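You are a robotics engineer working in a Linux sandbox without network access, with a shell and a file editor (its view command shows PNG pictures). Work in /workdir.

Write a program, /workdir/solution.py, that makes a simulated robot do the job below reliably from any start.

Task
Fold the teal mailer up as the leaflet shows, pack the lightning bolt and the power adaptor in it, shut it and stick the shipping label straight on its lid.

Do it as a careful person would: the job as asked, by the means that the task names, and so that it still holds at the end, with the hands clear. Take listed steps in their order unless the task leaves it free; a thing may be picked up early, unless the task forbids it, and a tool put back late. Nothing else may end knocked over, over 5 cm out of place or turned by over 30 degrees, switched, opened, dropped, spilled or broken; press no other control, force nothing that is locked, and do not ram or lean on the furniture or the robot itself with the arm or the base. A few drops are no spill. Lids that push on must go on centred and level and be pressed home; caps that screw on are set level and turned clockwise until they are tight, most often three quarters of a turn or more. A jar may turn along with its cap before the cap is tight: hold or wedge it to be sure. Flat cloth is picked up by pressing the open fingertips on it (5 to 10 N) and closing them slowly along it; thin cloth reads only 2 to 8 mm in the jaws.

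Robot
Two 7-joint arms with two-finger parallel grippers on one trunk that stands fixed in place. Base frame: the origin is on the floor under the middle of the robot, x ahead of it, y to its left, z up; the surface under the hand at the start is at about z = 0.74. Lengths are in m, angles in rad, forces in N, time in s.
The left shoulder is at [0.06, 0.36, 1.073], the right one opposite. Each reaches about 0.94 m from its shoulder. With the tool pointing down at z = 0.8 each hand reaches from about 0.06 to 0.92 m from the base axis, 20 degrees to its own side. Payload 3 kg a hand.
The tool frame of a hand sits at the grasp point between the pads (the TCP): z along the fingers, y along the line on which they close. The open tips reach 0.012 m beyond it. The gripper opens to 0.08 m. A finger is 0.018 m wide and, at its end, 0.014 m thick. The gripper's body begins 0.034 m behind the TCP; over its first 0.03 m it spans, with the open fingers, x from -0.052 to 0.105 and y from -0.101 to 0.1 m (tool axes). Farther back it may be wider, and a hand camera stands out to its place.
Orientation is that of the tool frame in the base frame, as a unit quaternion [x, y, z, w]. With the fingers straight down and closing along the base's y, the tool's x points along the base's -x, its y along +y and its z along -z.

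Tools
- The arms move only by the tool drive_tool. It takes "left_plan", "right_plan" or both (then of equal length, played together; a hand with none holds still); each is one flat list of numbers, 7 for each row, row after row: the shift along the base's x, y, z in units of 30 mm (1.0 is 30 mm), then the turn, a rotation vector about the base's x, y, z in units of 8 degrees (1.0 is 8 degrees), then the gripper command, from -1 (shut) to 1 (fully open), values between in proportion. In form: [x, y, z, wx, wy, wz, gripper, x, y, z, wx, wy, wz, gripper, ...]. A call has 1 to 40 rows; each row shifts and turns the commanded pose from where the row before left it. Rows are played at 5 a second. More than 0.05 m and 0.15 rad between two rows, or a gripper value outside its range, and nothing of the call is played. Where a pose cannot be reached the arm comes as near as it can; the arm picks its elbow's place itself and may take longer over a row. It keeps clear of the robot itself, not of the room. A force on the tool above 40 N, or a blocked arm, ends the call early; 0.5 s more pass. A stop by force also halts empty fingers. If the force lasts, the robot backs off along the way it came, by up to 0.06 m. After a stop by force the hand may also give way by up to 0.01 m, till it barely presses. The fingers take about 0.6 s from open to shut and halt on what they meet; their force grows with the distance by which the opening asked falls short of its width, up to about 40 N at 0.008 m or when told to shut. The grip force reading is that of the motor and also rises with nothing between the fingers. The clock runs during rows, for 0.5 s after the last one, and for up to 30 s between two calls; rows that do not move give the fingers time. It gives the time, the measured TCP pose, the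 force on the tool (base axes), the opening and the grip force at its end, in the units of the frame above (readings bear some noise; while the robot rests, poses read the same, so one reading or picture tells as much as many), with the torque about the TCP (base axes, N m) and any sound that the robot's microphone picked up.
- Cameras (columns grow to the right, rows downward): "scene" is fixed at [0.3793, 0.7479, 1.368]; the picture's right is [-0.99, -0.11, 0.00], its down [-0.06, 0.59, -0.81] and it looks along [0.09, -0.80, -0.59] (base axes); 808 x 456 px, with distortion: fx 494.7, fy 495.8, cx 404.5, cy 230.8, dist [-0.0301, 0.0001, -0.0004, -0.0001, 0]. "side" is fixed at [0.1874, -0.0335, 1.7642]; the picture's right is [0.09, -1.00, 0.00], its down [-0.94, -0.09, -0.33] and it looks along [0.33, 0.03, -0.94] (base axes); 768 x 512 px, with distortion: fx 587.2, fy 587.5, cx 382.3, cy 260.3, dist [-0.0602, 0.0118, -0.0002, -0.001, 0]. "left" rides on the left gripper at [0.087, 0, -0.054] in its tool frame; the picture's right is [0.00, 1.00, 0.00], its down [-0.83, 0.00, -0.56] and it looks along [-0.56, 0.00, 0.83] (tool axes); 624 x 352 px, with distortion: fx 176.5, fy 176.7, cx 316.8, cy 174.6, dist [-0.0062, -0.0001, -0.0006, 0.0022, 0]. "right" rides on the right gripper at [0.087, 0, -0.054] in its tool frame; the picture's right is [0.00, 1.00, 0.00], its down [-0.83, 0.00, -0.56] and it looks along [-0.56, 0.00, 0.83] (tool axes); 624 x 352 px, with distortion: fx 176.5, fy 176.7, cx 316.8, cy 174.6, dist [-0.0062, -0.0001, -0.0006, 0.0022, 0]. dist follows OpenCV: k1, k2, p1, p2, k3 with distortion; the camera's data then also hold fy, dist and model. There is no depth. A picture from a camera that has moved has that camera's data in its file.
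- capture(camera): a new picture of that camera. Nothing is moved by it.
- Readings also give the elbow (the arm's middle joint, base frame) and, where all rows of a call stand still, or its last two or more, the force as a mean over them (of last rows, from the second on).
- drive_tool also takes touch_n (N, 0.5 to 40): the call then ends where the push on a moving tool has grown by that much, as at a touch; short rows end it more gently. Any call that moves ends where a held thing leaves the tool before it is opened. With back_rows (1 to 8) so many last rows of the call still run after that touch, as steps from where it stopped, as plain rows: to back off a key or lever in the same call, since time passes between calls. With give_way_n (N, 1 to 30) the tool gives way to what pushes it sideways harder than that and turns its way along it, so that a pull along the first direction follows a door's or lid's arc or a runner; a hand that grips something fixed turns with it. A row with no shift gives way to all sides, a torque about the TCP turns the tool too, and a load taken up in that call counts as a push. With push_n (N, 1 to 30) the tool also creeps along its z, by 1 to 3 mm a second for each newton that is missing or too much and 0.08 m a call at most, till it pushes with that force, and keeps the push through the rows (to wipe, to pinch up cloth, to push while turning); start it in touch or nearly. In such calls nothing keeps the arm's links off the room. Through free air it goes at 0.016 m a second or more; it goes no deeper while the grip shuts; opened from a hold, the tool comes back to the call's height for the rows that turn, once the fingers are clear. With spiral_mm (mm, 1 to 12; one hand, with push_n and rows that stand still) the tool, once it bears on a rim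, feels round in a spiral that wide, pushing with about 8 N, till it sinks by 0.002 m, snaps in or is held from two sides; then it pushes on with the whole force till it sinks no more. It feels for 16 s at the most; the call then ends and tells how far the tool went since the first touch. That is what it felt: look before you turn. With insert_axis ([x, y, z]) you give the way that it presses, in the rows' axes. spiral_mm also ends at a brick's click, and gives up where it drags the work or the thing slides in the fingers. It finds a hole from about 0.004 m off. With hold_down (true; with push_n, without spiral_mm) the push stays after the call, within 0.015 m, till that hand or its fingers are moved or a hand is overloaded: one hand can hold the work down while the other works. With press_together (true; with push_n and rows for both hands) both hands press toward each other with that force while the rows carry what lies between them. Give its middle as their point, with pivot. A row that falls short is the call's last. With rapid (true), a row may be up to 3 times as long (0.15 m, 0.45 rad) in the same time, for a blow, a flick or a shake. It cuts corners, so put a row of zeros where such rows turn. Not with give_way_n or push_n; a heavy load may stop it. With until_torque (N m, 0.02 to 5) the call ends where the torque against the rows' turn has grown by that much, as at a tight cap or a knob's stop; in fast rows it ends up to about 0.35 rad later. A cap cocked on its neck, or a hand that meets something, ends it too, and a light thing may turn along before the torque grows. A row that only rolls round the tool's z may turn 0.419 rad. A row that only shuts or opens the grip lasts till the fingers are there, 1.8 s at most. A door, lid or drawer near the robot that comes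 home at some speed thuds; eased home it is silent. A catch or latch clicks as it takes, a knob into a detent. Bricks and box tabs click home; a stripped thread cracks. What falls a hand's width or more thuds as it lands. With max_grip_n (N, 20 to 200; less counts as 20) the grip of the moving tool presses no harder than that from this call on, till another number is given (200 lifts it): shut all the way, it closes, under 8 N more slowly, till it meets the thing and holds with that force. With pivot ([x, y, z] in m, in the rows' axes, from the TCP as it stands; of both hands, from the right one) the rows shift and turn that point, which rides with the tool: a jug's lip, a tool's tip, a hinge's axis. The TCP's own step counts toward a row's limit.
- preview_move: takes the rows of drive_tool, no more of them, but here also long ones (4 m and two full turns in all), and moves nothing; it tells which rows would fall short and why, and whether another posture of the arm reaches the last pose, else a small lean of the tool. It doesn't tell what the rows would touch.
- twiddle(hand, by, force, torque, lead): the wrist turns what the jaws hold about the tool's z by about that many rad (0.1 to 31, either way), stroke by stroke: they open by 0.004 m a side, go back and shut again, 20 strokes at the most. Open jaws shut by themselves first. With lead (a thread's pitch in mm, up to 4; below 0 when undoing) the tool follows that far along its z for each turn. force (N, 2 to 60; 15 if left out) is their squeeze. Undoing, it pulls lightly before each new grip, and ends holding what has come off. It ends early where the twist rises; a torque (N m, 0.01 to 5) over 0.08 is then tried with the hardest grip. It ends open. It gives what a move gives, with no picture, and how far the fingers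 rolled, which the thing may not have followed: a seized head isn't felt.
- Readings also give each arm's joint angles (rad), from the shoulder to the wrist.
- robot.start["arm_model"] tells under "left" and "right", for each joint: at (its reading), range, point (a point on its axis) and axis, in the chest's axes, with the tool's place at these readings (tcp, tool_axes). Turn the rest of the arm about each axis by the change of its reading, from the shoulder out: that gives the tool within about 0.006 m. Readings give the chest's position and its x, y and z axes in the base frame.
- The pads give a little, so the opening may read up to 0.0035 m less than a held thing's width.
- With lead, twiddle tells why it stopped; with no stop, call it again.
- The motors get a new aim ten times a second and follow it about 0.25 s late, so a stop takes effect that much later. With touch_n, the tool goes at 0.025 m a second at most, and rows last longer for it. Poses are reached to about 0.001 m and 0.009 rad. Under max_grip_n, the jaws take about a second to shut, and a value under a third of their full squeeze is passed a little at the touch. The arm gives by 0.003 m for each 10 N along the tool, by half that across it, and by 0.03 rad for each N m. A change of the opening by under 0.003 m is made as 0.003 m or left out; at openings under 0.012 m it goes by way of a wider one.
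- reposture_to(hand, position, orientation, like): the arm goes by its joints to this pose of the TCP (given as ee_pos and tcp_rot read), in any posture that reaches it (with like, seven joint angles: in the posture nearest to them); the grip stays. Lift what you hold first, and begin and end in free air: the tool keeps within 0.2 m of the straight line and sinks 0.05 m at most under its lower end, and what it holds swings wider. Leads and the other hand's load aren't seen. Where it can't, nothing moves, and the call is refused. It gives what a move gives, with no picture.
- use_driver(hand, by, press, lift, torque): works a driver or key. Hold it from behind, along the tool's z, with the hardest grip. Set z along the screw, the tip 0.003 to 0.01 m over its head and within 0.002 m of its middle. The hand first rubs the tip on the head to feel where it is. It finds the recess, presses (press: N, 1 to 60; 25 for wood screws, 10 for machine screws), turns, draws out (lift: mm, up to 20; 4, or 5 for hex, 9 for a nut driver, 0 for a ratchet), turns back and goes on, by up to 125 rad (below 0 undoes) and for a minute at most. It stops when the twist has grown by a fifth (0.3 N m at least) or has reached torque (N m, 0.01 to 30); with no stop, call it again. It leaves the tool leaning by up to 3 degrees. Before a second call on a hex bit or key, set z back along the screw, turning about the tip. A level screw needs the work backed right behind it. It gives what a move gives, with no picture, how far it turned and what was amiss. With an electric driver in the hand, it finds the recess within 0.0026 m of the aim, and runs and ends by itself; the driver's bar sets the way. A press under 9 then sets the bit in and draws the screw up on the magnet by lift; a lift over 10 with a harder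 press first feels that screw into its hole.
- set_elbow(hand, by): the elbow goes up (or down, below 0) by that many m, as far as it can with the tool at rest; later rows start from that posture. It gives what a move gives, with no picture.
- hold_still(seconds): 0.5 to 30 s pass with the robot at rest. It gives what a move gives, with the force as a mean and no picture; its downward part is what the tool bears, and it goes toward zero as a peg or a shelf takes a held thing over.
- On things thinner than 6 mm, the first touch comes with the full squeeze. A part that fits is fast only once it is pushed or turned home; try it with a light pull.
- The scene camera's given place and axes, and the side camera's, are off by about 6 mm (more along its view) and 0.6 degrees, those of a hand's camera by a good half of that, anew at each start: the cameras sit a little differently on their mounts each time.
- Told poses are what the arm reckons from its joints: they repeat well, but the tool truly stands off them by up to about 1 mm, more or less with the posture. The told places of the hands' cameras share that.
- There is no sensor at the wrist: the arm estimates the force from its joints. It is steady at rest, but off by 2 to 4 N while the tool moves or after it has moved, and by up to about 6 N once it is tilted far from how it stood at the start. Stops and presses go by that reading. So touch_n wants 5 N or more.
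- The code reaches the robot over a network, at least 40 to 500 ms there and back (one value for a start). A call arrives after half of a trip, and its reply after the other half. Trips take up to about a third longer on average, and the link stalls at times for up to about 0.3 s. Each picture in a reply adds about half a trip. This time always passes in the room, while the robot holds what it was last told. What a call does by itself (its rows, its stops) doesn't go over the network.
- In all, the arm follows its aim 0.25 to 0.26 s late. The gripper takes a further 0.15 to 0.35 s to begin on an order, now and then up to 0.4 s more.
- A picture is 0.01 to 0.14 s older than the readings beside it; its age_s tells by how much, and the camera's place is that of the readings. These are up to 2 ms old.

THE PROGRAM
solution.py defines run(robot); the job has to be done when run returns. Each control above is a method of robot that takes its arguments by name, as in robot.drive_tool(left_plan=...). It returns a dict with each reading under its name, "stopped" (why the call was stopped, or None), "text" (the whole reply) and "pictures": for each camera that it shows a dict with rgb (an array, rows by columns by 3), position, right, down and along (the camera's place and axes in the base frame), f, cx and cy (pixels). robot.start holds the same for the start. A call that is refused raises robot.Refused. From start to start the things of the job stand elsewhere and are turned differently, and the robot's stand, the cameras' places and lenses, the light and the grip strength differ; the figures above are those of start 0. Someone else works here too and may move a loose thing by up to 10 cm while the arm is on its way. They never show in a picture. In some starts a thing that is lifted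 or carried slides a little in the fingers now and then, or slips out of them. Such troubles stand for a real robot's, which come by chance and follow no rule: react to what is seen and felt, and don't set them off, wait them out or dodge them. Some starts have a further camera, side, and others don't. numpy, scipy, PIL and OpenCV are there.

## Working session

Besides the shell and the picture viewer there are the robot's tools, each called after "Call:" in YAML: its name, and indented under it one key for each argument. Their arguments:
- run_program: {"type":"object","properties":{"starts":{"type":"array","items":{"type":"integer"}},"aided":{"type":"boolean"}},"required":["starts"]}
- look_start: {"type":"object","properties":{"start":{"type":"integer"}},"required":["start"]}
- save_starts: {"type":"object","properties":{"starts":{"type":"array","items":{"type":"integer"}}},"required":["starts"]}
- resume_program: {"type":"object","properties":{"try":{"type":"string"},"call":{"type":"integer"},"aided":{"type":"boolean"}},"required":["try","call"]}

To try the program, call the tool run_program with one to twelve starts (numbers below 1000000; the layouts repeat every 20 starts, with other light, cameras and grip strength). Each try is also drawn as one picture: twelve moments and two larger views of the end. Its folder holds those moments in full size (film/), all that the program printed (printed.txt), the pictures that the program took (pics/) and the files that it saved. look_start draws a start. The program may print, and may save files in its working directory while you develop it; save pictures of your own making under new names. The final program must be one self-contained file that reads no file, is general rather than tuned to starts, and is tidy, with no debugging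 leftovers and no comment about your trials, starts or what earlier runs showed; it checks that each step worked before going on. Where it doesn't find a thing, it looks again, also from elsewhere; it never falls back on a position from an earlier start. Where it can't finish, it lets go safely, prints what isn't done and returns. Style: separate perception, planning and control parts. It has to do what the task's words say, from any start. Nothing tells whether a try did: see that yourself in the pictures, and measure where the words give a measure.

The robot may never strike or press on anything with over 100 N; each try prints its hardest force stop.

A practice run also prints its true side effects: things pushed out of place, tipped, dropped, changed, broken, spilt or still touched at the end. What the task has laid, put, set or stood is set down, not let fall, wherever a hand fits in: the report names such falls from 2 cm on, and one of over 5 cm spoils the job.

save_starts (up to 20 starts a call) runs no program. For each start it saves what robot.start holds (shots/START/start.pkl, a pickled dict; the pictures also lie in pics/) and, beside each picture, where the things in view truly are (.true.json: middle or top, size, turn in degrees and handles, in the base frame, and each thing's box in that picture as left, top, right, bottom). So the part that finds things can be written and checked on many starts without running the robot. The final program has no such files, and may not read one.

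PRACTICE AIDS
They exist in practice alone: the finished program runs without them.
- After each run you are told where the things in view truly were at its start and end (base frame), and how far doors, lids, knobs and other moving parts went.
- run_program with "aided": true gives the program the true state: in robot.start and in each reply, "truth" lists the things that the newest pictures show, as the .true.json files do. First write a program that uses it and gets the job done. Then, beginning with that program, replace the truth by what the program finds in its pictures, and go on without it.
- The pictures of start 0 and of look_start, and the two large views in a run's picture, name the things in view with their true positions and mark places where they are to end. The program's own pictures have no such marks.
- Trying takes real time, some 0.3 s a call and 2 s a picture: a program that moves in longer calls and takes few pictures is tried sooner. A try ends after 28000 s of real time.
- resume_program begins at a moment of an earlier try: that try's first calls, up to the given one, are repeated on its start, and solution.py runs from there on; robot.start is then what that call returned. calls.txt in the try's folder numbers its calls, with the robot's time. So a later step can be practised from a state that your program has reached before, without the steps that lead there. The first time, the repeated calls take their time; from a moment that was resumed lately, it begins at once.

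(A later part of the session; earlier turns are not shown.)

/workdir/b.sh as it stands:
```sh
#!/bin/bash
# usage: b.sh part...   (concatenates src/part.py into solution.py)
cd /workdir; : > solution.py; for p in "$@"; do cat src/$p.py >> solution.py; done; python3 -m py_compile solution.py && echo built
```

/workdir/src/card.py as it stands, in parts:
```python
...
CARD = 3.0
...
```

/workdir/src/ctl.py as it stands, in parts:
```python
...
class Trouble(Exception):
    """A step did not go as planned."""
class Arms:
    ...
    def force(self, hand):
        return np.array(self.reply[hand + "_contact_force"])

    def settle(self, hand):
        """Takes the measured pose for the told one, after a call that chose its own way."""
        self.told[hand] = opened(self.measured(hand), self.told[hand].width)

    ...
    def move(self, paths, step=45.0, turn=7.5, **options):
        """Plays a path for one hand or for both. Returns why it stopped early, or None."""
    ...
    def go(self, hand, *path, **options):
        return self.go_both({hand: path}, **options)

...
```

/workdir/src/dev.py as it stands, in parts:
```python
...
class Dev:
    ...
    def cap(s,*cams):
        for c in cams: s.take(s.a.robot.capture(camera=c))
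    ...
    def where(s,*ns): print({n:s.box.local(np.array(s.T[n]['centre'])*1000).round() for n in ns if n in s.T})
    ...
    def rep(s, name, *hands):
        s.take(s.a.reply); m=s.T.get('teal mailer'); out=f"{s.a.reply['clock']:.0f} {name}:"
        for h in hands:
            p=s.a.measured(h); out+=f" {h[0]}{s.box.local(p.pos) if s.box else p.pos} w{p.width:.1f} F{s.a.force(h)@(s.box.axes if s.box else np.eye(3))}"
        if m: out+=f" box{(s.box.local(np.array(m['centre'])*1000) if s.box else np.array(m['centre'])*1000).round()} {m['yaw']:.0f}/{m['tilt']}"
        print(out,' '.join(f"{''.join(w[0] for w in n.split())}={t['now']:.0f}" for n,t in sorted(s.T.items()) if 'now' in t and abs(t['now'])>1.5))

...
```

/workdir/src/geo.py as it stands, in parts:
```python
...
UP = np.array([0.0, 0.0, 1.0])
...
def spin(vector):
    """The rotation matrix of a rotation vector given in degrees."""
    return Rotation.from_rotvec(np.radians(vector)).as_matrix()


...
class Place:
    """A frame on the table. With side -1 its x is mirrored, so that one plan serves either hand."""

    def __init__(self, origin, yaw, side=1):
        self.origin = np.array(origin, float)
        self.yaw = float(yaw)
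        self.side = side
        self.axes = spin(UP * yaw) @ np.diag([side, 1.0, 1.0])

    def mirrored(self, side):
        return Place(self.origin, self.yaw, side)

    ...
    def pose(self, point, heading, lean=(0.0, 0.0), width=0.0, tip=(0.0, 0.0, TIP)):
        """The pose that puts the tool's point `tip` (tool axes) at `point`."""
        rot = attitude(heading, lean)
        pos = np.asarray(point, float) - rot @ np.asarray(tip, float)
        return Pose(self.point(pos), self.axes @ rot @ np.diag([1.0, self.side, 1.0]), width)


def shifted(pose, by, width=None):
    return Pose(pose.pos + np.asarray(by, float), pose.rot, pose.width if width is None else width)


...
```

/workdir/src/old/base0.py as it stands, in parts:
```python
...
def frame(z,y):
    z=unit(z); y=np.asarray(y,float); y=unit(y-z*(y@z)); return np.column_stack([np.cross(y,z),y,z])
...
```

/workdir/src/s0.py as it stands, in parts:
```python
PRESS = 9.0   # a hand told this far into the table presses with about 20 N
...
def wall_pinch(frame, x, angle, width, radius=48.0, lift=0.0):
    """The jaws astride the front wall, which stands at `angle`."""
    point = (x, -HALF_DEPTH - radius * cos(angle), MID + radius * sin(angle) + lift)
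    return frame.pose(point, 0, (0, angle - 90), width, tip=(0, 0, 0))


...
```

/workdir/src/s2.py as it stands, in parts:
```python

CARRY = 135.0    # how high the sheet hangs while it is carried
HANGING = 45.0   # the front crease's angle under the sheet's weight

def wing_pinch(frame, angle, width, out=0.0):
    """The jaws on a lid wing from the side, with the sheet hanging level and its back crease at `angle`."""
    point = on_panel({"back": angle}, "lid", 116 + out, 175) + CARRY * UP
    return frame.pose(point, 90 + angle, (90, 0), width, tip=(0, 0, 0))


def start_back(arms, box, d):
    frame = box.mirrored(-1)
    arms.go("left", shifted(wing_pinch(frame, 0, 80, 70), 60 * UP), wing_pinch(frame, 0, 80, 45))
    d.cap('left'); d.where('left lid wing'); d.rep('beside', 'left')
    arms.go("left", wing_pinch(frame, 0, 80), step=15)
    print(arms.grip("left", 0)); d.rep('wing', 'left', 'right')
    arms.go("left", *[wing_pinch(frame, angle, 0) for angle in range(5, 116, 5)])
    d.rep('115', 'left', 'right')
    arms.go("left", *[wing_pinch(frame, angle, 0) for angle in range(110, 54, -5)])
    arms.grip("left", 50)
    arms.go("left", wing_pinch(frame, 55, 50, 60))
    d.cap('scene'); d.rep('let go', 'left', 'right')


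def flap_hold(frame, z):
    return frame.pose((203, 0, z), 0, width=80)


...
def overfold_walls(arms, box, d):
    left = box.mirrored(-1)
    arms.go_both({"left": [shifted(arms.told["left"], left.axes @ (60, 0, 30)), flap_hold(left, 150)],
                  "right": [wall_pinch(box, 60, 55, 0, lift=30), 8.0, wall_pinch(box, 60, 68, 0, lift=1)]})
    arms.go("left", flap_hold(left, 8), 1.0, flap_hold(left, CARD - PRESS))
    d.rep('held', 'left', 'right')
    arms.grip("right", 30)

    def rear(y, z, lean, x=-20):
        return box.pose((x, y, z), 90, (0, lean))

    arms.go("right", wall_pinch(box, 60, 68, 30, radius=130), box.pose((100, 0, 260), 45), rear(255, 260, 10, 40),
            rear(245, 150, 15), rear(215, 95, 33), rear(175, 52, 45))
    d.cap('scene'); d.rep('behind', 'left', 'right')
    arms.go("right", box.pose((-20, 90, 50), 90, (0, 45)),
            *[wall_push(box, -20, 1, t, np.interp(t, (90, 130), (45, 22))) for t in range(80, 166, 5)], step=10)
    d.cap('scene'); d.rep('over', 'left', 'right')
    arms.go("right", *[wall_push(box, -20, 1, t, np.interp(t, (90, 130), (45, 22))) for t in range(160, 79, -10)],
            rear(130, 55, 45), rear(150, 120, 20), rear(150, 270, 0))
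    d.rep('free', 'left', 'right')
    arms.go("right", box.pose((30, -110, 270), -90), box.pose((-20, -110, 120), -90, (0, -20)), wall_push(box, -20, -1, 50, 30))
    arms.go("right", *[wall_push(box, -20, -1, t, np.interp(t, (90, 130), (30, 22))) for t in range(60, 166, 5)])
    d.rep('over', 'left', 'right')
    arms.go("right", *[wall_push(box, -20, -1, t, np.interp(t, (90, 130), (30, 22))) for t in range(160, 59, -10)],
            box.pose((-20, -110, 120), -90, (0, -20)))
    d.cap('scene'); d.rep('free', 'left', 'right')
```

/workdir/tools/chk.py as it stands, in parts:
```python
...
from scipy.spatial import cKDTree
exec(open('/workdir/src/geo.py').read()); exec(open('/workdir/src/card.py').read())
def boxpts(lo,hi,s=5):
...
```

View /workdir/runs/026_start16/film.png

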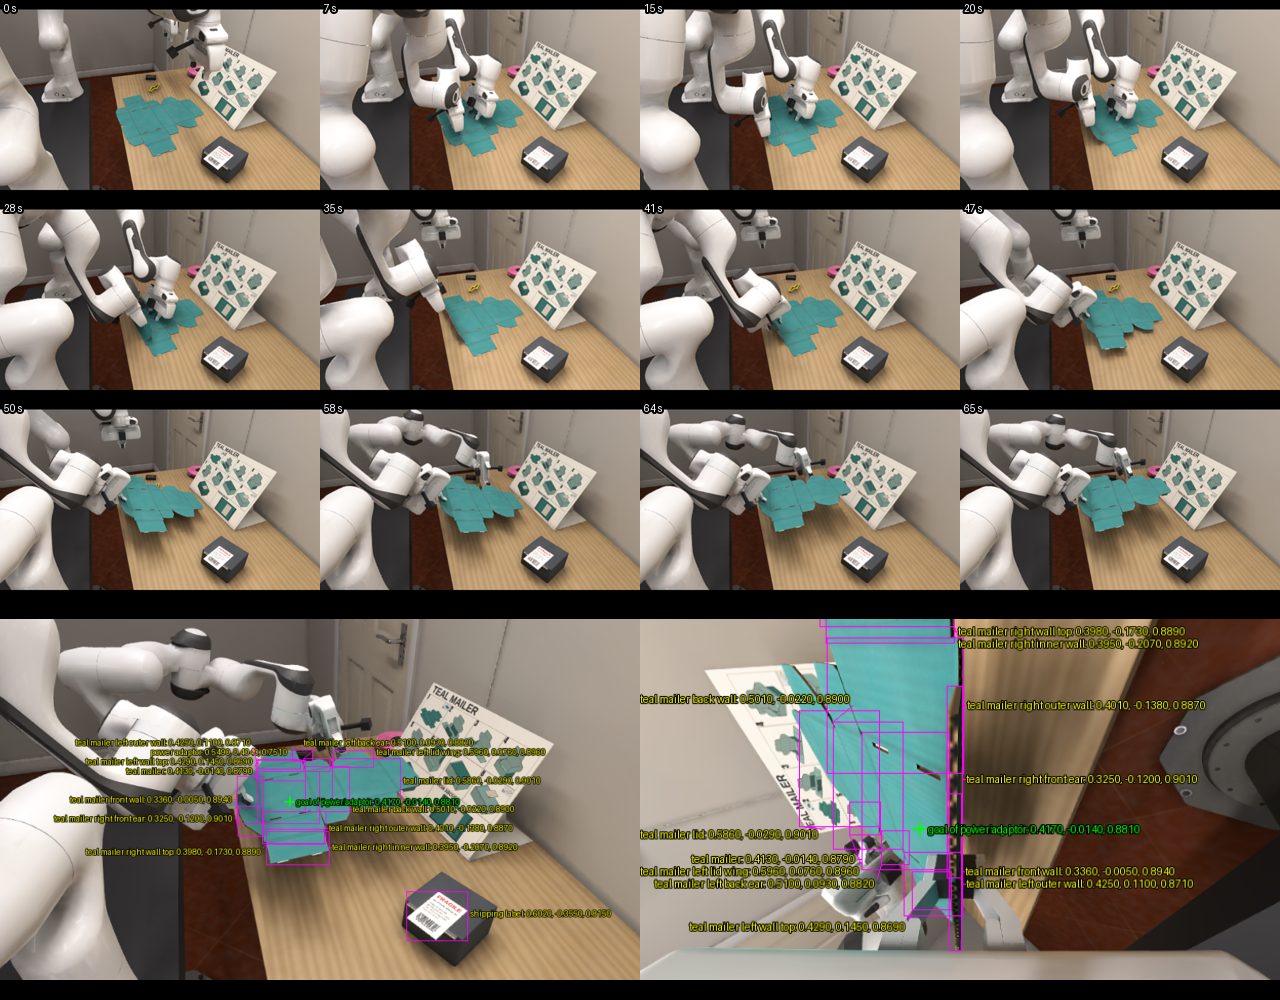

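```bash
cd /workdir && python3 - <<'E'
s=open('src/geo.py').read()
s=s.replace('''yaw, side=1):
        self.origin''','''yaw, side=1, pitch=0.0):
        self.origin''').replace('''        self.axes = spin(UP * yaw) @ np.diag''','''        self.pitch = pitch
        self.axes = spin(UP * yaw) @ spin([pitch, 0, 0]) @ np.diag''').replace("Place(self.origin, self.yaw, side)","Place(self.origin, self.yaw, side, self.pitch)")
open('src/geo.py','w').write(s)
s=open('src/s2.py').read()
s=s.replace('''CARRY = 135.0    # how high the sheet hangs while it is carried
HANGING = 45.0 ''','''CARRY = 190.0    # how high the sheet's floor hangs while it is carried
SLOPE = -16.0    # and how it slopes
HANGING = 34.0 ''')
s=s.replace('''"lid", 116 + out, 175) + CARRY * UP
    return frame.pose(point, 90 + angle,''','''"lid", 116 + out, 193)
    return frame.pose(point, 270 + angle,''')
s=s.replace('''[wall_pinch(box, 60, 55, 0, lift=30),''','''[20.0, wall_pinch(box, 60, 55, 0, lift=30),''')
open('src/s2.py','w').write(s)
E
cat > src/x3.py <<'E'

def main(a,d):
    G=Place([410,0,740],-90); H=Place([420,0,740+CARRY],-90,pitch=SLOPE); d.box=H
    a.go('right',wall_pinch(H,60,HANGING,0),step=20,turn=4); d.cap('scene'); d.rep('carried','right')
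    start_back(a,H,d); d.box=G
    overfold_walls(a,G,d)
E
./b.sh geo card ctl dev s0 s2 x3
```

```text
built
```

Call:
resume_program:
  try: "025_start16"
  call: 18
  aided: true

```text
start 16: the program ran to its end; ended at 87 s after 15 calls; force stops 1, the hardest at 40 N; side effects: none; picture: runs/027_start16/film.png
truly, at the start (base frame, m): teal mailer middle [0.423, 0.002, 0.741], turned -82.0 degrees; lightning bolt middle [0.537, 0.267, 0.748], turned -145.0 degrees; teal mailer inside top [0.427, 0.002, 0.743], turned -82.0 degrees; power adaptor middle [0.549, 0.404, 0.751], turned 160.0 degrees; shipping label middle [0.602, -0.355, 0.815], turned -65.0 degrees; label feeder middle [0.637, -0.339, 0.777], turned -65.0 degrees; teal mailer left lid wing middle [0.582, 0.13, 0.741], turned to 0.0 degrees (shut 90.0, open 0.0); teal mailer right back ear middle [0.525, -0.1, 0.741], turned to 0.0 degrees (shut 90.0, open 0.0); teal mailer right inner wall middle [0.45, -0.191, 0.741], turned to 0.0 degrees (shut 90.0, open 0.0); teal mailer right wall top middle [0.445, -0.157, 0.741], turned to 0.0 degrees (shut 90.0, open 0.0); teal mailer left back ear middle [0.493, 0.127, 0.741], turned to 0.0 degrees (shut 90.0, open 0.0); teal mailer right lid wing middle [0.611, -0.079, 0.741], turned to 0.0 degrees (shut 90.0, open 0.0); teal mailer right outer wall middle [0.44, -0.122, 0.741], turned to -0.0 degrees (shut 90.0, open 0.0); teal mailer left inner wall middle [0.397, 0.194, 0.741], turned to 0.0 degrees (shut 90.0, open 0.0); pink neon reel middle [0.875, 0.38, 0.758], turned 12.0 degrees; teal mailer left wall top middle [0.401, 0.16, 0.741], turned to 0.0 degrees (shut 90.0, open 0.0)
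truly, at the end (base frame, m): teal mailer middle [0.412, -0.001, 0.742], turned -90.0 degrees; lightning bolt middle [0.537, 0.267, 0.748], turned -145.0 degrees; teal mailer inside top [0.416, -0.001, 0.743], turned -90.0 degrees; power adaptor middle [0.549, 0.404, 0.751], turned 160.0 degrees; shipping label middle [0.602, -0.355, 0.815], turned -65.0 degrees; teal mailer left inner wall middle [0.412, 0.193, 0.741], turned to 1.0 degrees (shut 90.0, open 0.0); teal mailer left wall top middle [0.412, 0.159, 0.742], turned to -1.0 degrees (shut 90.0, open 0.0); teal mailer right front ear middle [0.344, -0.116, 0.769], turned to -0.4 degrees (shut 90.0, open 0.0); teal mailer front wall middle [0.344, -0.001, 0.771], turned to 68.5 degrees (shut 90.0, open 0.0); teal mailer left outer wall middle [0.412, 0.124, 0.742], turned to 0.1 degrees (shut 90.0, open 0.0); teal mailer left front ear middle [0.344, 0.114, 0.77], turned to -0.4 degrees (shut 90.0, open 0.0); teal mailer left back ear middle [0.49, 0.114, 0.762], turned to 0.0 degrees (shut 90.0, open 0.0); teal mailer right outer wall middle [0.411, -0.126, 0.742], turned to 0.1 degrees (shut 90.0, open 0.0); teal mailer right wall top middle [0.411, -0.161, 0.742], turned to -0.0 degrees (shut 90.0, open 0.0); teal mailer right inner wall middle [0.411, -0.195, 0.742], turned to -0.0 degrees (shut 90.0, open 0.0); teal mailer right back ear middle [0.49, -0.116, 0.762], turned to 0.0 degrees (shut 90.0, open 0.0)
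truly, parts that move: teal mailer left lid wing turns from 90 (shut) to 0 (open) degrees: 0 at the start, -0.1 to 0.3 on the way, 0.1 at the end; teal mailer right back ear turns from 90 (shut) to 0 (open) degrees: 0 at the start, 0 to 0.1 on the way, 0 at the end; teal mailer right inner wall turns from 90 (shut) to 0 (open) degrees: 0 at the start, 0 to 0 on the way, -0 at the end; teal mailer right wall top turns from 90 (shut) to 0 (open) degrees: 0 at the start, 0 to 0 on the way, -0 at the end; teal mailer left back ear turns from 90 (shut) to 0 (open) degrees: 0 at the start, 0 to 0 on the way, 0 at the end; teal mailer right lid wing turns from 90 (shut) to 0 (open) degrees: 0 at the start, 0 to 0 on the way, 0 at the end; teal mailer right outer wall turns from 90 (shut) to 0 (open) degrees: -0 at the start, -0 to 0.3 on the way, 0.1 at the end; teal mailer left inner wall turns from 90 (shut) to 0 (open) degrees: 0 at the start, 0 to 1.7 on the way, 1 at the end
50 carried: r[ 60.5 -96.   29.2] w2.6 F[ 0.6  0.2 -1.6] box[ 1. -1.  2.] -90/16 fw=34
{'left lid wing': array([-105.,  174.,    2.])}
56 beside: l[-161.1  193.1    1.6] w79.8 F[1.1 0.5 6.5] box[ 0. -1.  2.] -90/16 fw=34
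2.6
61 wing: l[-116.   192.8    1. ] w2.6 F[-0.1  0.9  5.5] r[ 59.5 -96.   29.1] w2.6 F[-0.8 -1.4 -0.8] box[ 0. -1.  2.] -90/16 fw=34
66 115: l[-116.9   -0.7  125.9] w2.6 F[-2.3  3.6  7.6] r[ 59.8 -96.9  28.4] w2.6 F[ 2.2 -4.  -0.8] box[-0. -2.  0.] -90/16 fw=35 l=5
73 let go: l[-175.6  134.4  112.9] w50.2 F[-0.1  2.2  6. ] r[ 59.5 -95.9  28.8] w2.6 F[-0.4 -1.1 -2.2] box[ 0. -1.  2.] -90/16 fw=34 l=3
83 held: l[-202.    -0.1   14.9] w78.3 F[-2.5 -3.5 30.8] r[ 60.2 -74.1  47. ] w2.6 F[-0.9 -1.6 -0.1] box[ 1. -0.  3.] -90/0 fw=68
TROUBLE a move was stopped: stopped in row 3 (left hand): the force on the tool passed its limit at 40 N (the readings are from after the stop); the
clock: 85.9
left_ee_pos: [0.4098, 0.2004, 0.7569]
left_tcp_rot: [0.707, 0.708, 0.004, 0.001]
left_contact_force: [-0.9, -1.2, 0.1]
left_moment: [0.21, 0.02, 0.21]
left_grip_width: 0.0783
left_grip_force: 0.0
left_joint angles: [-0.052, 0.4, 0.298, 2.649, -0.859, 0.157, -0.494]
left_elbow: [0.2561, 0.3461, 1.3339]
right_ee_pos: [0.3239, -0.0586, 0.8132]
right_tcp_rot: [0.697, -0.691, 0.134, -0.137]
right_contact_force
86 trouble: l[-200.4   -0.2   16.9] w78.3 F[ 1.2 -0.9  0.1] r[ 58.6 -86.1  73.2] w25.5 F[-0.4 -2.8 -0.5] box[1. 1. 2.] -90/0 fw=69
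```

```bash
cd /workdir && cat runs/027_start16/calls.txt | tail -16 | head -9; cat >> src/ctl.py <<'E'

    def hold_down(self, hand, force=18.0):
        """From just above the work, presses it onto the table until the hand is moved again."""
        for _ in range(3):
            stopped = self.move({hand: [self.told[hand]] * 8}, push_n=force, hold_down=True, insert_axis=[0, 0, -1])
            if not stopped and self.force(hand)[2] > force / 2:
                return
        raise Trouble(f"the {hand} hand finds nothing to press on")

    def let_up(self, hand, by=25.0):
        self.move({hand: [shifted(self.told[hand], by * UP)]}, step=8.0)
        self.settle(hand)
E
python3 - <<'E'
s=open('/workdir/src/s2.py').read()
s=s.replace('''flap_hold(left, 8), 1.0, flap_hold(left, CARD - PRESS))''','''flap_hold(left, 8), 2.0, flap_hold(left, CARD + 1))
    arms.hold_down("left")''')
s=s.replace("range(5, 116, 5)","range(5, 126, 5)").replace("range(110, 54, -5)","range(120, 54, -5)").replace("'115'","'125'")
s=s.replace("    d.cap('left'); d.where('left lid wing'); d.rep('beside', 'left')\n","").replace("d.cap('scene'); d.rep('let go'","d.cap('side'); d.rep('let go'")
open('/workdir/src/s2.py','w').write(s)
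E
./b.sh geo card ctl dev s0 s2 x3
```

```text
18 47.0 s drive_tool
19 50.4 s drive_tool
20 50.9 s capture
21 56.4 s drive_tool
22 56.8 s capture
23 58.7 s drive_tool
24 60.7 s drive_tool
25 66.3 s drive_tool
26 69.7 s drive_tool
built
```

Call:
resume_program:
  try: "025_start16"
  call: 18
  aided: true

```text
start 16: the program ran to its end; ended at 88 s after 15 calls; force stops 0; side effects: order box left inner is still touched; picture: runs/028_start16/film.png
truly, at the start (base frame, m): teal mailer middle [0.423, 0.002, 0.741], turned -82.0 degrees; lightning bolt middle [0.537, 0.267, 0.748], turned -145.0 degrees; teal mailer inside top [0.427, 0.002, 0.743], turned -82.0 degrees; power adaptor middle [0.549, 0.404, 0.751], turned 160.0 degrees; shipping label middle [0.602, -0.355, 0.815], turned -65.0 degrees; label feeder middle [0.637, -0.339, 0.777], turned -65.0 degrees; teal mailer left lid wing middle [0.582, 0.13, 0.741], turned to 0.0 degrees (shut 90.0, open 0.0); teal mailer right back ear middle [0.525, -0.1, 0.741], turned to 0.0 degrees (shut 90.0, open 0.0); teal mailer right inner wall middle [0.45, -0.191, 0.741], turned to 0.0 degrees (shut 90.0, open 0.0); teal mailer right wall top middle [0.445, -0.157, 0.741], turned to 0.0 degrees (shut 90.0, open 0.0); teal mailer left back ear middle [0.493, 0.127, 0.741], turned to 0.0 degrees (shut 90.0, open 0.0); teal mailer right lid wing middle [0.611, -0.079, 0.741], turned to 0.0 degrees (shut 90.0, open 0.0); teal mailer right outer wall middle [0.44, -0.122, 0.741], turned to -0.0 degrees (shut 90.0, open 0.0); teal mailer left inner wall middle [0.397, 0.194, 0.741], turned to 0.0 degrees (shut 90.0, open 0.0); pink neon reel middle [0.875, 0.38, 0.758], turned 12.0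 degrees; teal mailer left wall top middle [0.401, 0.16, 0.741], turned to 0.0 degrees (shut 90.0, open 0.0)
truly, at the end (base frame, m): teal mailer middle [0.41, -0.001, 0.742], turned -90.0 degrees; lightning bolt middle [0.537, 0.267, 0.748], turned -145.0 degrees; teal mailer inside top [0.414, -0.001, 0.743], turned -90.0 degrees; power adaptor middle [0.549, 0.404, 0.751], turned 160.0 degrees; shipping label middle [0.602, -0.355, 0.815], turned -65.0 degrees; teal mailer left inner wall middle [0.41, 0.194, 0.741], turned to 0.3 degrees (shut 90.0, open 0.0); teal mailer left wall top middle [0.41, 0.159, 0.741], turned to -0.3 degrees (shut 90.0, open 0.0); teal mailer left outer wall middle [0.41, 0.124, 0.742], turned to -0.1 degrees (shut 90.0, open 0.0); teal mailer left front ear middle [0.342, 0.114, 0.77], turned to -0.4 degrees (shut 90.0, open 0.0); teal mailer left back ear middle [0.486, 0.115, 0.765], turned to 0.0 degrees (shut 90.0, open 0.0); teal mailer right front ear middle [0.343, -0.116, 0.769], turned to -0.4 degrees (shut 90.0, open 0.0); teal mailer front wall middle [0.342, -0.001, 0.771], turned to 68.5 degrees (shut 90.0, open 0.0); teal mailer left lid wing middle [0.54, 0.105, 0.834], turned to 0.0 degrees (shut 90.0, open 0.0); teal mailer right outer wall middle [0.41, -0.126, 0.742], turned to 0.8 degrees (shut 90.0, open 0.0); teal mailer right wall top middle [0.411, -0.16, 0.742], turned to -0.1 degrees (shut 90.0, open 0.0); teal mailer right back ear middle [0.486, -0.115, 0.765], turned to 0.1 degrees (shut 90.0, open 0.0)
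truly, parts that move: teal mailer left lid wing turns from 90 (shut) to 0 (open) degrees: 0 at the start, -0.2 to 0 on the way, 0 at the end; teal mailer right back ear turns from 90 (shut) to 0 (open) degrees: 0 at the start, 0 to 0.1 on the way, 0.1 at the end; teal mailer right inner wall turns from 90 (shut) to 0 (open) degrees: 0 at the start, -0.1 to 0 on the way, -0.1 at the end; teal mailer right wall top turns from 90 (shut) to 0 (open) degrees: 0 at the start, -0.1 to 0 on the way, -0.1 at the end; teal mailer left back ear turns from 90 (shut) to 0 (open) degrees: 0 at the start, 0 to 0 on the way, 0 at the end; teal mailer right lid wing turns from 90 (shut) to 0 (open) degrees: 0 at the start, 0 to 0.1 on the way, 0.1 at the end; teal mailer right outer wall turns from 90 (shut) to 0 (open) degrees: -0 at the start, -0 to 0.8 on the way, 0.8 at the end; teal mailer left inner wall turns from 90 (shut) to 0 (open) degrees: 0 at the start, 0 to 1.1 on the way, 0.3 at the end
50 carried: r[ 60.5 -96.   29.2] w2.6 F[ 0.6  0.2 -1.6] box[ 1. -1.  2.] -90/16 fw=34
2.6
60 wing: l[-115.5  192.9    1.2] w2.6 F[0.1 1.  5.6] r[ 59.5 -96.   29.1] w2.6 F[-0.6 -1.1 -0.1] box[ 0. -1.  2.] -90/16 fw=34
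66 125: l[-116.4  -21.6  113.9] w2.6 F[-1.6  3.7  8.2] r[ 60.4 -96.6  29. ] w2.6 F[ 1.  -1.4 -0.8] box[-0. -2.  0.] -89/17 fw=34 l=5
74 let go: l[-175.8  134.3  113.5] w50.2 F[0.8 1.  5.3] r[ 59.9 -96.   29.4] w2.6 F[ 0.1  2.  -0.2] box[ 0. -1.  2.] -90/17 fw=34 l=2
83 held: l[-202.    -0.5   15.1] w78.5 F[-1.2 -2.9 17.6] r[ 60.1 -74.3  47.8] w2.6 F[-1.  -1.1 -0.3] box[0. 0. 3.] -90/0 fw=68 low=-2
TROUBLE the right hand fell short of its pose
clock: 87.2
left_ee_pos: [0.4095, 0.202, 0.7551]
left_tcp_rot: [0.708, 0.707, 0.001, 0.0]
left_contact_force: [-3.0, 1.7, 18.0]
left_still pressing with: 18
left_moment: [-0.03, 0.26, 0.28]
left_grip_width: 0.0783
left_grip_force: 0.0
left_joint angles: [-0.033, 0.398, 0.279, 2.656, -0.826, 0.15, -0.527]
left_elbow: [0.2559, 0.3441, 1.3341]
right_ee_pos: [0.3448, -0.0755, 0.9198]
right_tcp_rot: [0.798, -0.59, 0.096, 
87 trouble: l[-202.    -0.5   15.1] w78.3 F[-1.7 -3.  18. ] r[ 75.5 -65.2 179.8] w17.4 F[-1.2 -1.1 -0.9] box[ 1. -0.  2.] -90/0 fw=68
```

```bash
cd /workdir && ls && ls src tools runs | head -100 && cat b.sh && cat src/geo.py src/card.py
```

```text
__pycache__
b.sh
pics
runs
shots
solution.py
src
start0
tools
view
runs:
002_start10
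003_start3
004_start16
005_start16
006_start16
007_start6
008_start6
009_start16
010_start16
011_start16
012_start16
013_start16
014_start16
015_start16
016_start16
017_start16
018_start16
019_start6
020_start6
021_start3
021_start6
022_start16
023_start16
024_start16
025_start16
026_start16
027_start16
028_start16

src:
card.py
ctl.py
dev.py
geo.py
old
s0.py
s2.py
x1.py
x2.py
x3.py

tools:
cam.py
chk.py
geom.py
mont.py
pics.py
summ.py
#!/bin/bash
# usage: b.sh part...   (concatenates src/part.py into solution.py)
cd /workdir; : > solution.py; for p in "$@"; do cat src/$p.py >> solution.py; done; python3 -m py_compile solution.py && echo built
import time
from collections import namedtuple

import cv2
import numpy as np
from scipy.spatial.transform import Rotation

# ======================================================================================
# Geometry. Lengths are in mm and angles in degrees; only the Arms class speaks metres.
# ======================================================================================

TIP = 12.2          # fingertips, beyond the TCP
HALF_FINGER = 8.7   # half a finger's width
FINGER = 14.0       # a finger's thickness at its end
UP = np.array([0.0, 0.0, 1.0])
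HAND = {1: "right", -1: "left"}
SIDE = {"right": 1, "left": -1}

Pose = namedtuple("Pose", "pos rot width")


def sin(angle):
    return np.sin(np.radians(angle))


def cos(angle):
    return np.cos(np.radians(angle))


def wrap(angle, middle=0.0):
    return (angle - middle + 180.0) % 360.0 - 180.0 + middle


def toward(heading, amount=1.0):
    return np.array([cos(heading), sin(heading)]) * amount


def spin(vector):
    """The rotation matrix of a rotation vector given in degrees."""
    return Rotation.from_rotvec(np.radians(vector)).as_matrix()


def attitude(heading, lean=(0.0, 0.0)):
    """The tool pointing down with its camera toward `heading`, then its wrist leant toward +x and +y."""
    upright = np.array([[cos(heading), sin(heading), 0], [sin(heading), -cos(heading), 0], [0, 0, -1]])
    return spin([-lean[1], lean[0], 0]) @ upright


def heading_and_lean(rot):
    """The inverse of attitude()."""
    wrist = -rot[:, 2]
    flat = np.hypot(wrist[0], wrist[1])
    lean = wrist[:2] / max(flat, 1e-9) * np.degrees(np.arctan2(flat, wrist[2]))
    upright = spin([lean[1], -lean[0], 0]) @ rot
    return np.degrees(np.arctan2(upright[1, 0], upright[0, 0])), lean


def corner(heading, lean, direction, width=0.0):
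    """The corner of the fingertips (tool axes) that stands out farthest in a direction."""
    signs = np.sign(np.round(np.asarray(direction, float) @ attitude(heading, lean), 6))
    return np.array([signs[0] * HALF_FINGER, signs[1] * (width / 2 + FINGER), TIP])


class Place:
    """A frame on the table. With side -1 its x is mirrored, so that one plan serves either hand."""

    def __init__(self, origin, yaw, side=1, pitch=0.0):
        self.origin = np.array(origin, float)
        self.yaw = float(yaw)
        self.side = side
        self.pitch = pitch
        self.axes = spin(UP * yaw) @ spin([pitch, 0, 0]) @ np.diag([side, 1.0, 1.0])

    def mirrored(self, side):
        return Place(self.origin, self.yaw, side, self.pitch)

    def point(self, local):
        return self.origin + np.asarray(local, float) @ self.axes.T

    def local(self, point):
        return (np.asarray(point, float) - self.origin) @ self.axes

    def pose(self, point, heading, lean=(0.0, 0.0), width=0.0, tip=(0.0, 0.0, TIP)):
        """The pose that puts the tool's point `tip` (tool axes) at `point`."""
        rot = attitude(heading, lean)
        pos = np.asarray(point, float) - rot @ np.asarray(tip, float)
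        return Pose(self.point(pos), self.axes @ rot @ np.diag([1.0, self.side, 1.0]), width)


def shifted(pose, by, width=None):
    return Pose(pose.pos + np.asarray(by, float), pose.rot, pose.width if width is None else width)


def opened(pose, width):
    return pose._replace(width=width)


# ======================================================================================
# The mailer. Its frame: the middle of its floor, y toward the lid, z up from the table.
# ======================================================================================

CARD = 3.0
MID = CARD / 2
HALF_DEPTH = 56.3     # front and back creases
EAR_X = 90.0
SIDE_X = 93.2
WALL = 63.1           # every wall's height, crease to crease
TOP_Z = MID + WALL
LID = 109.7
TUCK = 56.0
WING_X = 82.0

Panel = namedtuple("Panel", "parent hinge outward outline")


def flat_panels():
    def both_ways(half):
        return half + [(-x, y) for x, y in reversed(half)]

    panels = {
        "floor": Panel(None, None, None, both_ways([(93.2, -56.3), (93.2, 56.3)])),
        "front": Panel("floor", (0, -56.3), (0, -1), both_ways([(90, -56.3), (90, -119.3), (11, -119.3), (7, -111.5)])),
        "back": Panel("floor", (0, 56.3), (0, 1), both_ways([(90, 56.3), (90, 119.4)])),
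        "lid": Panel("back", (0, 119.4), (0, 1), both_ways([(82, 119.4), (82, 229.1)])),
        "tuck": Panel("lid", (0, 229.1), (0, 1), both_ways([(77.5, 229.1), (76, 266), (71, 279), (59, 285)])),
    }
    ear = [(90, 59), (141, 60), (141, 102), (116, 114.5), (90, 117)]
    for side, name in HAND.items():
        def add(part, parent, hinge, outline):
            panels[f"{name} {part}"] = Panel(parent, (side * hinge, 0), (side, 0), [(side * x, y) for x, y in outline])

        add("front ear", "front", EAR_X, [(x, -y) for x, y in ear])
        add("back ear", "back", EAR_X, ear)
        add("wing", "lid", WING_X, [(82, 121), (97, 125), (112, 136), (125, 152), (134.5, 170), (134.5, 203), (82, 222)])
        add("outer", "floor", SIDE_X, [(93.2, -57.5), (156.3, -57.5), (156.3, 57.5), (93.2, 57.5)])
        add("top", f"{name} outer", 156.3, [(156.3, -54), (163, -54), (163, 54), (156.3, 54)])
        add("inner", f"{name} top", 163, [(163, -54), (222.5, -51), (222.5, 51), (163, 51)])
    return panels


PANELS = flat_panels()


def fold(angles):
    """For each panel, the rotation and shift that take it from the flat sheet to the given crease angles."""
    placed = {"floor": (np.eye(3), np.zeros(3))}
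    for name, panel in PANELS.items():
        if panel.parent:
            rot, shift = placed[panel.parent]
            hinge = np.array([*panel.hinge, MID])
            own = spin(np.array([panel.outward[1], -panel.outward[0], 0]) * angles.get(name, 0.0))
            placed[name] = rot @ own, rot @ (hinge - own @ hinge) + shift
    return placed


def on_panel(angles, name, x, y, off=0.0):
    """Where a point of the flat sheet, `off` above its middle plane, lies once folded."""
    rot, shift = fold(angles)[name]
    return rot @ np.array([x, y, MID + off]) + shift
```

```bash
cd /workdir && cat src/ctl.py src/dev.py
```

```text
# ======================================================================================
# Control: the arms
# ======================================================================================

class Trouble(Exception):
    """A step did not go as planned."""


class Arms:
    """Plays lists of poses, and keeps the pose that each hand was last told."""

    HEADING_MIDDLE = {"left": 125.0, "right": -125.0}   # the middle of each wrist's roll

    def __init__(self, robot):
        self.robot = robot
        self.reply = robot.start
        self.told = {hand: self.measured(hand) for hand in SIDE}
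        for hand in SIDE:
            if self.told[hand].width < 6:
                self.told[hand] = opened(self.told[hand], 0.0)

    def measured(self, hand):
        return Pose(np.array(self.reply[hand + "_ee_pos"]) * 1000,
                    Rotation.from_quat(self.reply[hand + "_tcp_rot"]).as_matrix(),
                    min(self.reply[hand + "_grip_width"] * 1000, 80.0))

    def force(self, hand):
        return np.array(self.reply[hand + "_contact_force"])

    def settle(self, hand):
        """Takes the measured pose for the told one, after a call that chose its own way."""
        self.told[hand] = opened(self.measured(hand), self.told[hand].width)

    def between(self, hand, start, end, step, turn):
        """Poses from start to end, rolling the wrist the way that its range allows."""
        (h0, lean0), (h1, lean1) = heading_and_lean(start.rot), heading_and_lean(end.rot)
        h0, h1 = wrap(h0, self.HEADING_MIDDLE[hand]), wrap(h1, self.HEADING_MIDDLE[hand])
        if abs(wrap(h1 - h0)) < 20:
            h1 = h0 + wrap(h1 - h0)
        angle = np.hypot(h1 - h0, np.linalg.norm(lean1 - lean0))
        count = max(1, int(np.ceil(max(np.linalg.norm(end.pos - start.pos) / step, angle / turn) - 1e-6)))
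        return [Pose(start.pos + (end.pos - start.pos) * t,
                     attitude(h0 + (h1 - h0) * t, lean0 + (lean1 - lean0) * t),
                     start.width + (end.width - start.width) * t)
                for t in np.arange(1, count + 1) / count]

    def track(self, hand, path, step, turn):
        """One pose a row. A number in the path sets the step length from there on."""
        poses = [self.told[hand]]
        for item in path:
            if isinstance(item, Pose):
                poses += self.between(hand, poses[-1], item, step, turn)
            else:
                step = item
        return poses

    @staticmethod
    def rows(poses):
        rows = []
        for a, b in zip(poses, poses[1:]):
            turn = np.degrees(Rotation.from_matrix(b.rot @ a.rot.T).as_rotvec())
            rows += [*(b.pos - a.pos) / 30, *turn / 8, np.clip(b.width / 40 - 1, -1, 1)]
        return [float(value) for value in rows]

    def move(self, paths, step=45.0, turn=7.5, **options):
        """Plays a path for one hand or for both. Returns why it stopped early, or None."""
        tracks = {hand: self.track(hand, path, step, turn) for hand, path in paths.items()}
        count = max(len(track) for track in tracks.values())
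        for track in tracks.values():
            track += [track[-1]] * (count - len(track))
        for first in range(0, count - 1, 40):
            parts = {hand: track[first:first + 41] for hand, track in tracks.items()}
            self.reply = self.robot.drive_tool(**{hand + "_plan": self.rows(part) for hand, part in parts.items()},
                                               **options)
            stopped = self.reply["stopped"]
            for hand, part in parts.items():
                self.told[hand] = part[-1]
                if stopped or "push_n" in options:
                    self.settle(hand)
            if stopped:
                return stopped
        return None

    def go(self, hand, *path, **options):
        return self.go_both({hand: path}, **options)

    def go_both(self, paths, slack=14.0, **options):
        """Plays paths that have to run through, and checks that the hands arrived."""
        stopped = self.move(paths, **options)
        if stopped:
            raise Trouble("a move was stopped: " + str(stopped)[:120])
        for hand in paths:
            there, told = self.measured(hand), self.told[hand]
            askew = np.degrees(Rotation.from_matrix(there.rot @ told.rot.T).magnitude())
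            if np.linalg.norm(there.pos - told.pos) > slack or askew > 6:
                self.told[hand] = opened(there, told.width)
                raise Trouble(f"the {hand} hand fell short of its pose")

    def grip(self, hand, width, **options):
        """Sets the opening, and returns what it then reads."""
        self.move({hand: [opened(self.told[hand], width)] * 2}, **options)
        return self.measured(hand).width

    def touch(self, hand, by):
        """Feels along `by`. Returns the pose at which the tool just touches, or None."""
        start = self.told[hand]
        if not self.move({hand: [shifted(start, by)]}, step=1.0, touch_n=5):
            return None
        return self.told[hand]


    def hold_down(self, hand, force=18.0):
        """From just above the work, presses it onto the table until the hand is moved again."""
        for _ in range(3):
            stopped = self.move({hand: [self.told[hand]] * 8}, push_n=force, hold_down=True, insert_axis=[0, 0, -1])
            if not stopped and self.force(hand)[2] > force / 2:
                return
        raise Trouble(f"the {hand} hand finds nothing to press on")

    def let_up(self, hand, by=25.0):
        self.move({hand: [shifted(self.told[hand], by * UP)]}, step=8.0)
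        self.settle(hand)

np.set_printoptions(precision=1, suppress=True, linewidth=200)
class Dev:
    def __init__(s, arms): s.a=arms; s.T={}; s.box=None; s.take(arms.reply)
    def take(s, r):
        if 'truth' in r: s.T={t['name'].replace('teal mailer ',''):t for t in r['truth']}
    def cap(s,*cams):
        for c in cams: s.take(s.a.robot.capture(camera=c))
    def place(s, cam='side'):
        s.cap(cam); m=s.T['teal mailer']; s.box=Place([m['centre'][0]*1000,m['centre'][1]*1000,740],m['yaw']); return s.box
    def where(s,*ns): print({n:s.box.local(np.array(s.T[n]['centre'])*1000).round() for n in ns if n in s.T})
    def ang(s,n): return s.T[n]['now']
    def rep(s, name, *hands):
        s.take(s.a.reply); m=s.T.get('teal mailer'); out=f"{s.a.reply['clock']:.0f} {name}:"
        for h in hands:
            p=s.a.measured(h); out+=f" {h[0]}{s.box.local(p.pos) if s.box else p.pos} w{p.width:.1f} F{s.a.force(h)@(s.box.axes if s.box else np.eye(3))}"
        if m: out+=f" box{(s.box.local(np.array(m['centre'])*1000) if s.box else np.array(m['centre'])*1000).round()} {m['yaw']:.0f}/{m['tilt']}"
        print(out,' '.join(f"{''.join(w[0] for w in n.split())}={t['now']:.0f}" for n,t in sorted(s.T.items()) if 'now' in t and abs(t['now'])>1.5))

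def run(robot):
    a=Arms(robot); d=Dev(a)
    try: main(a,d)
    except Trouble as e:
        print('TROUBLE',e); print(a.reply['text'][:420]); d.rep('trouble','left','right')
```

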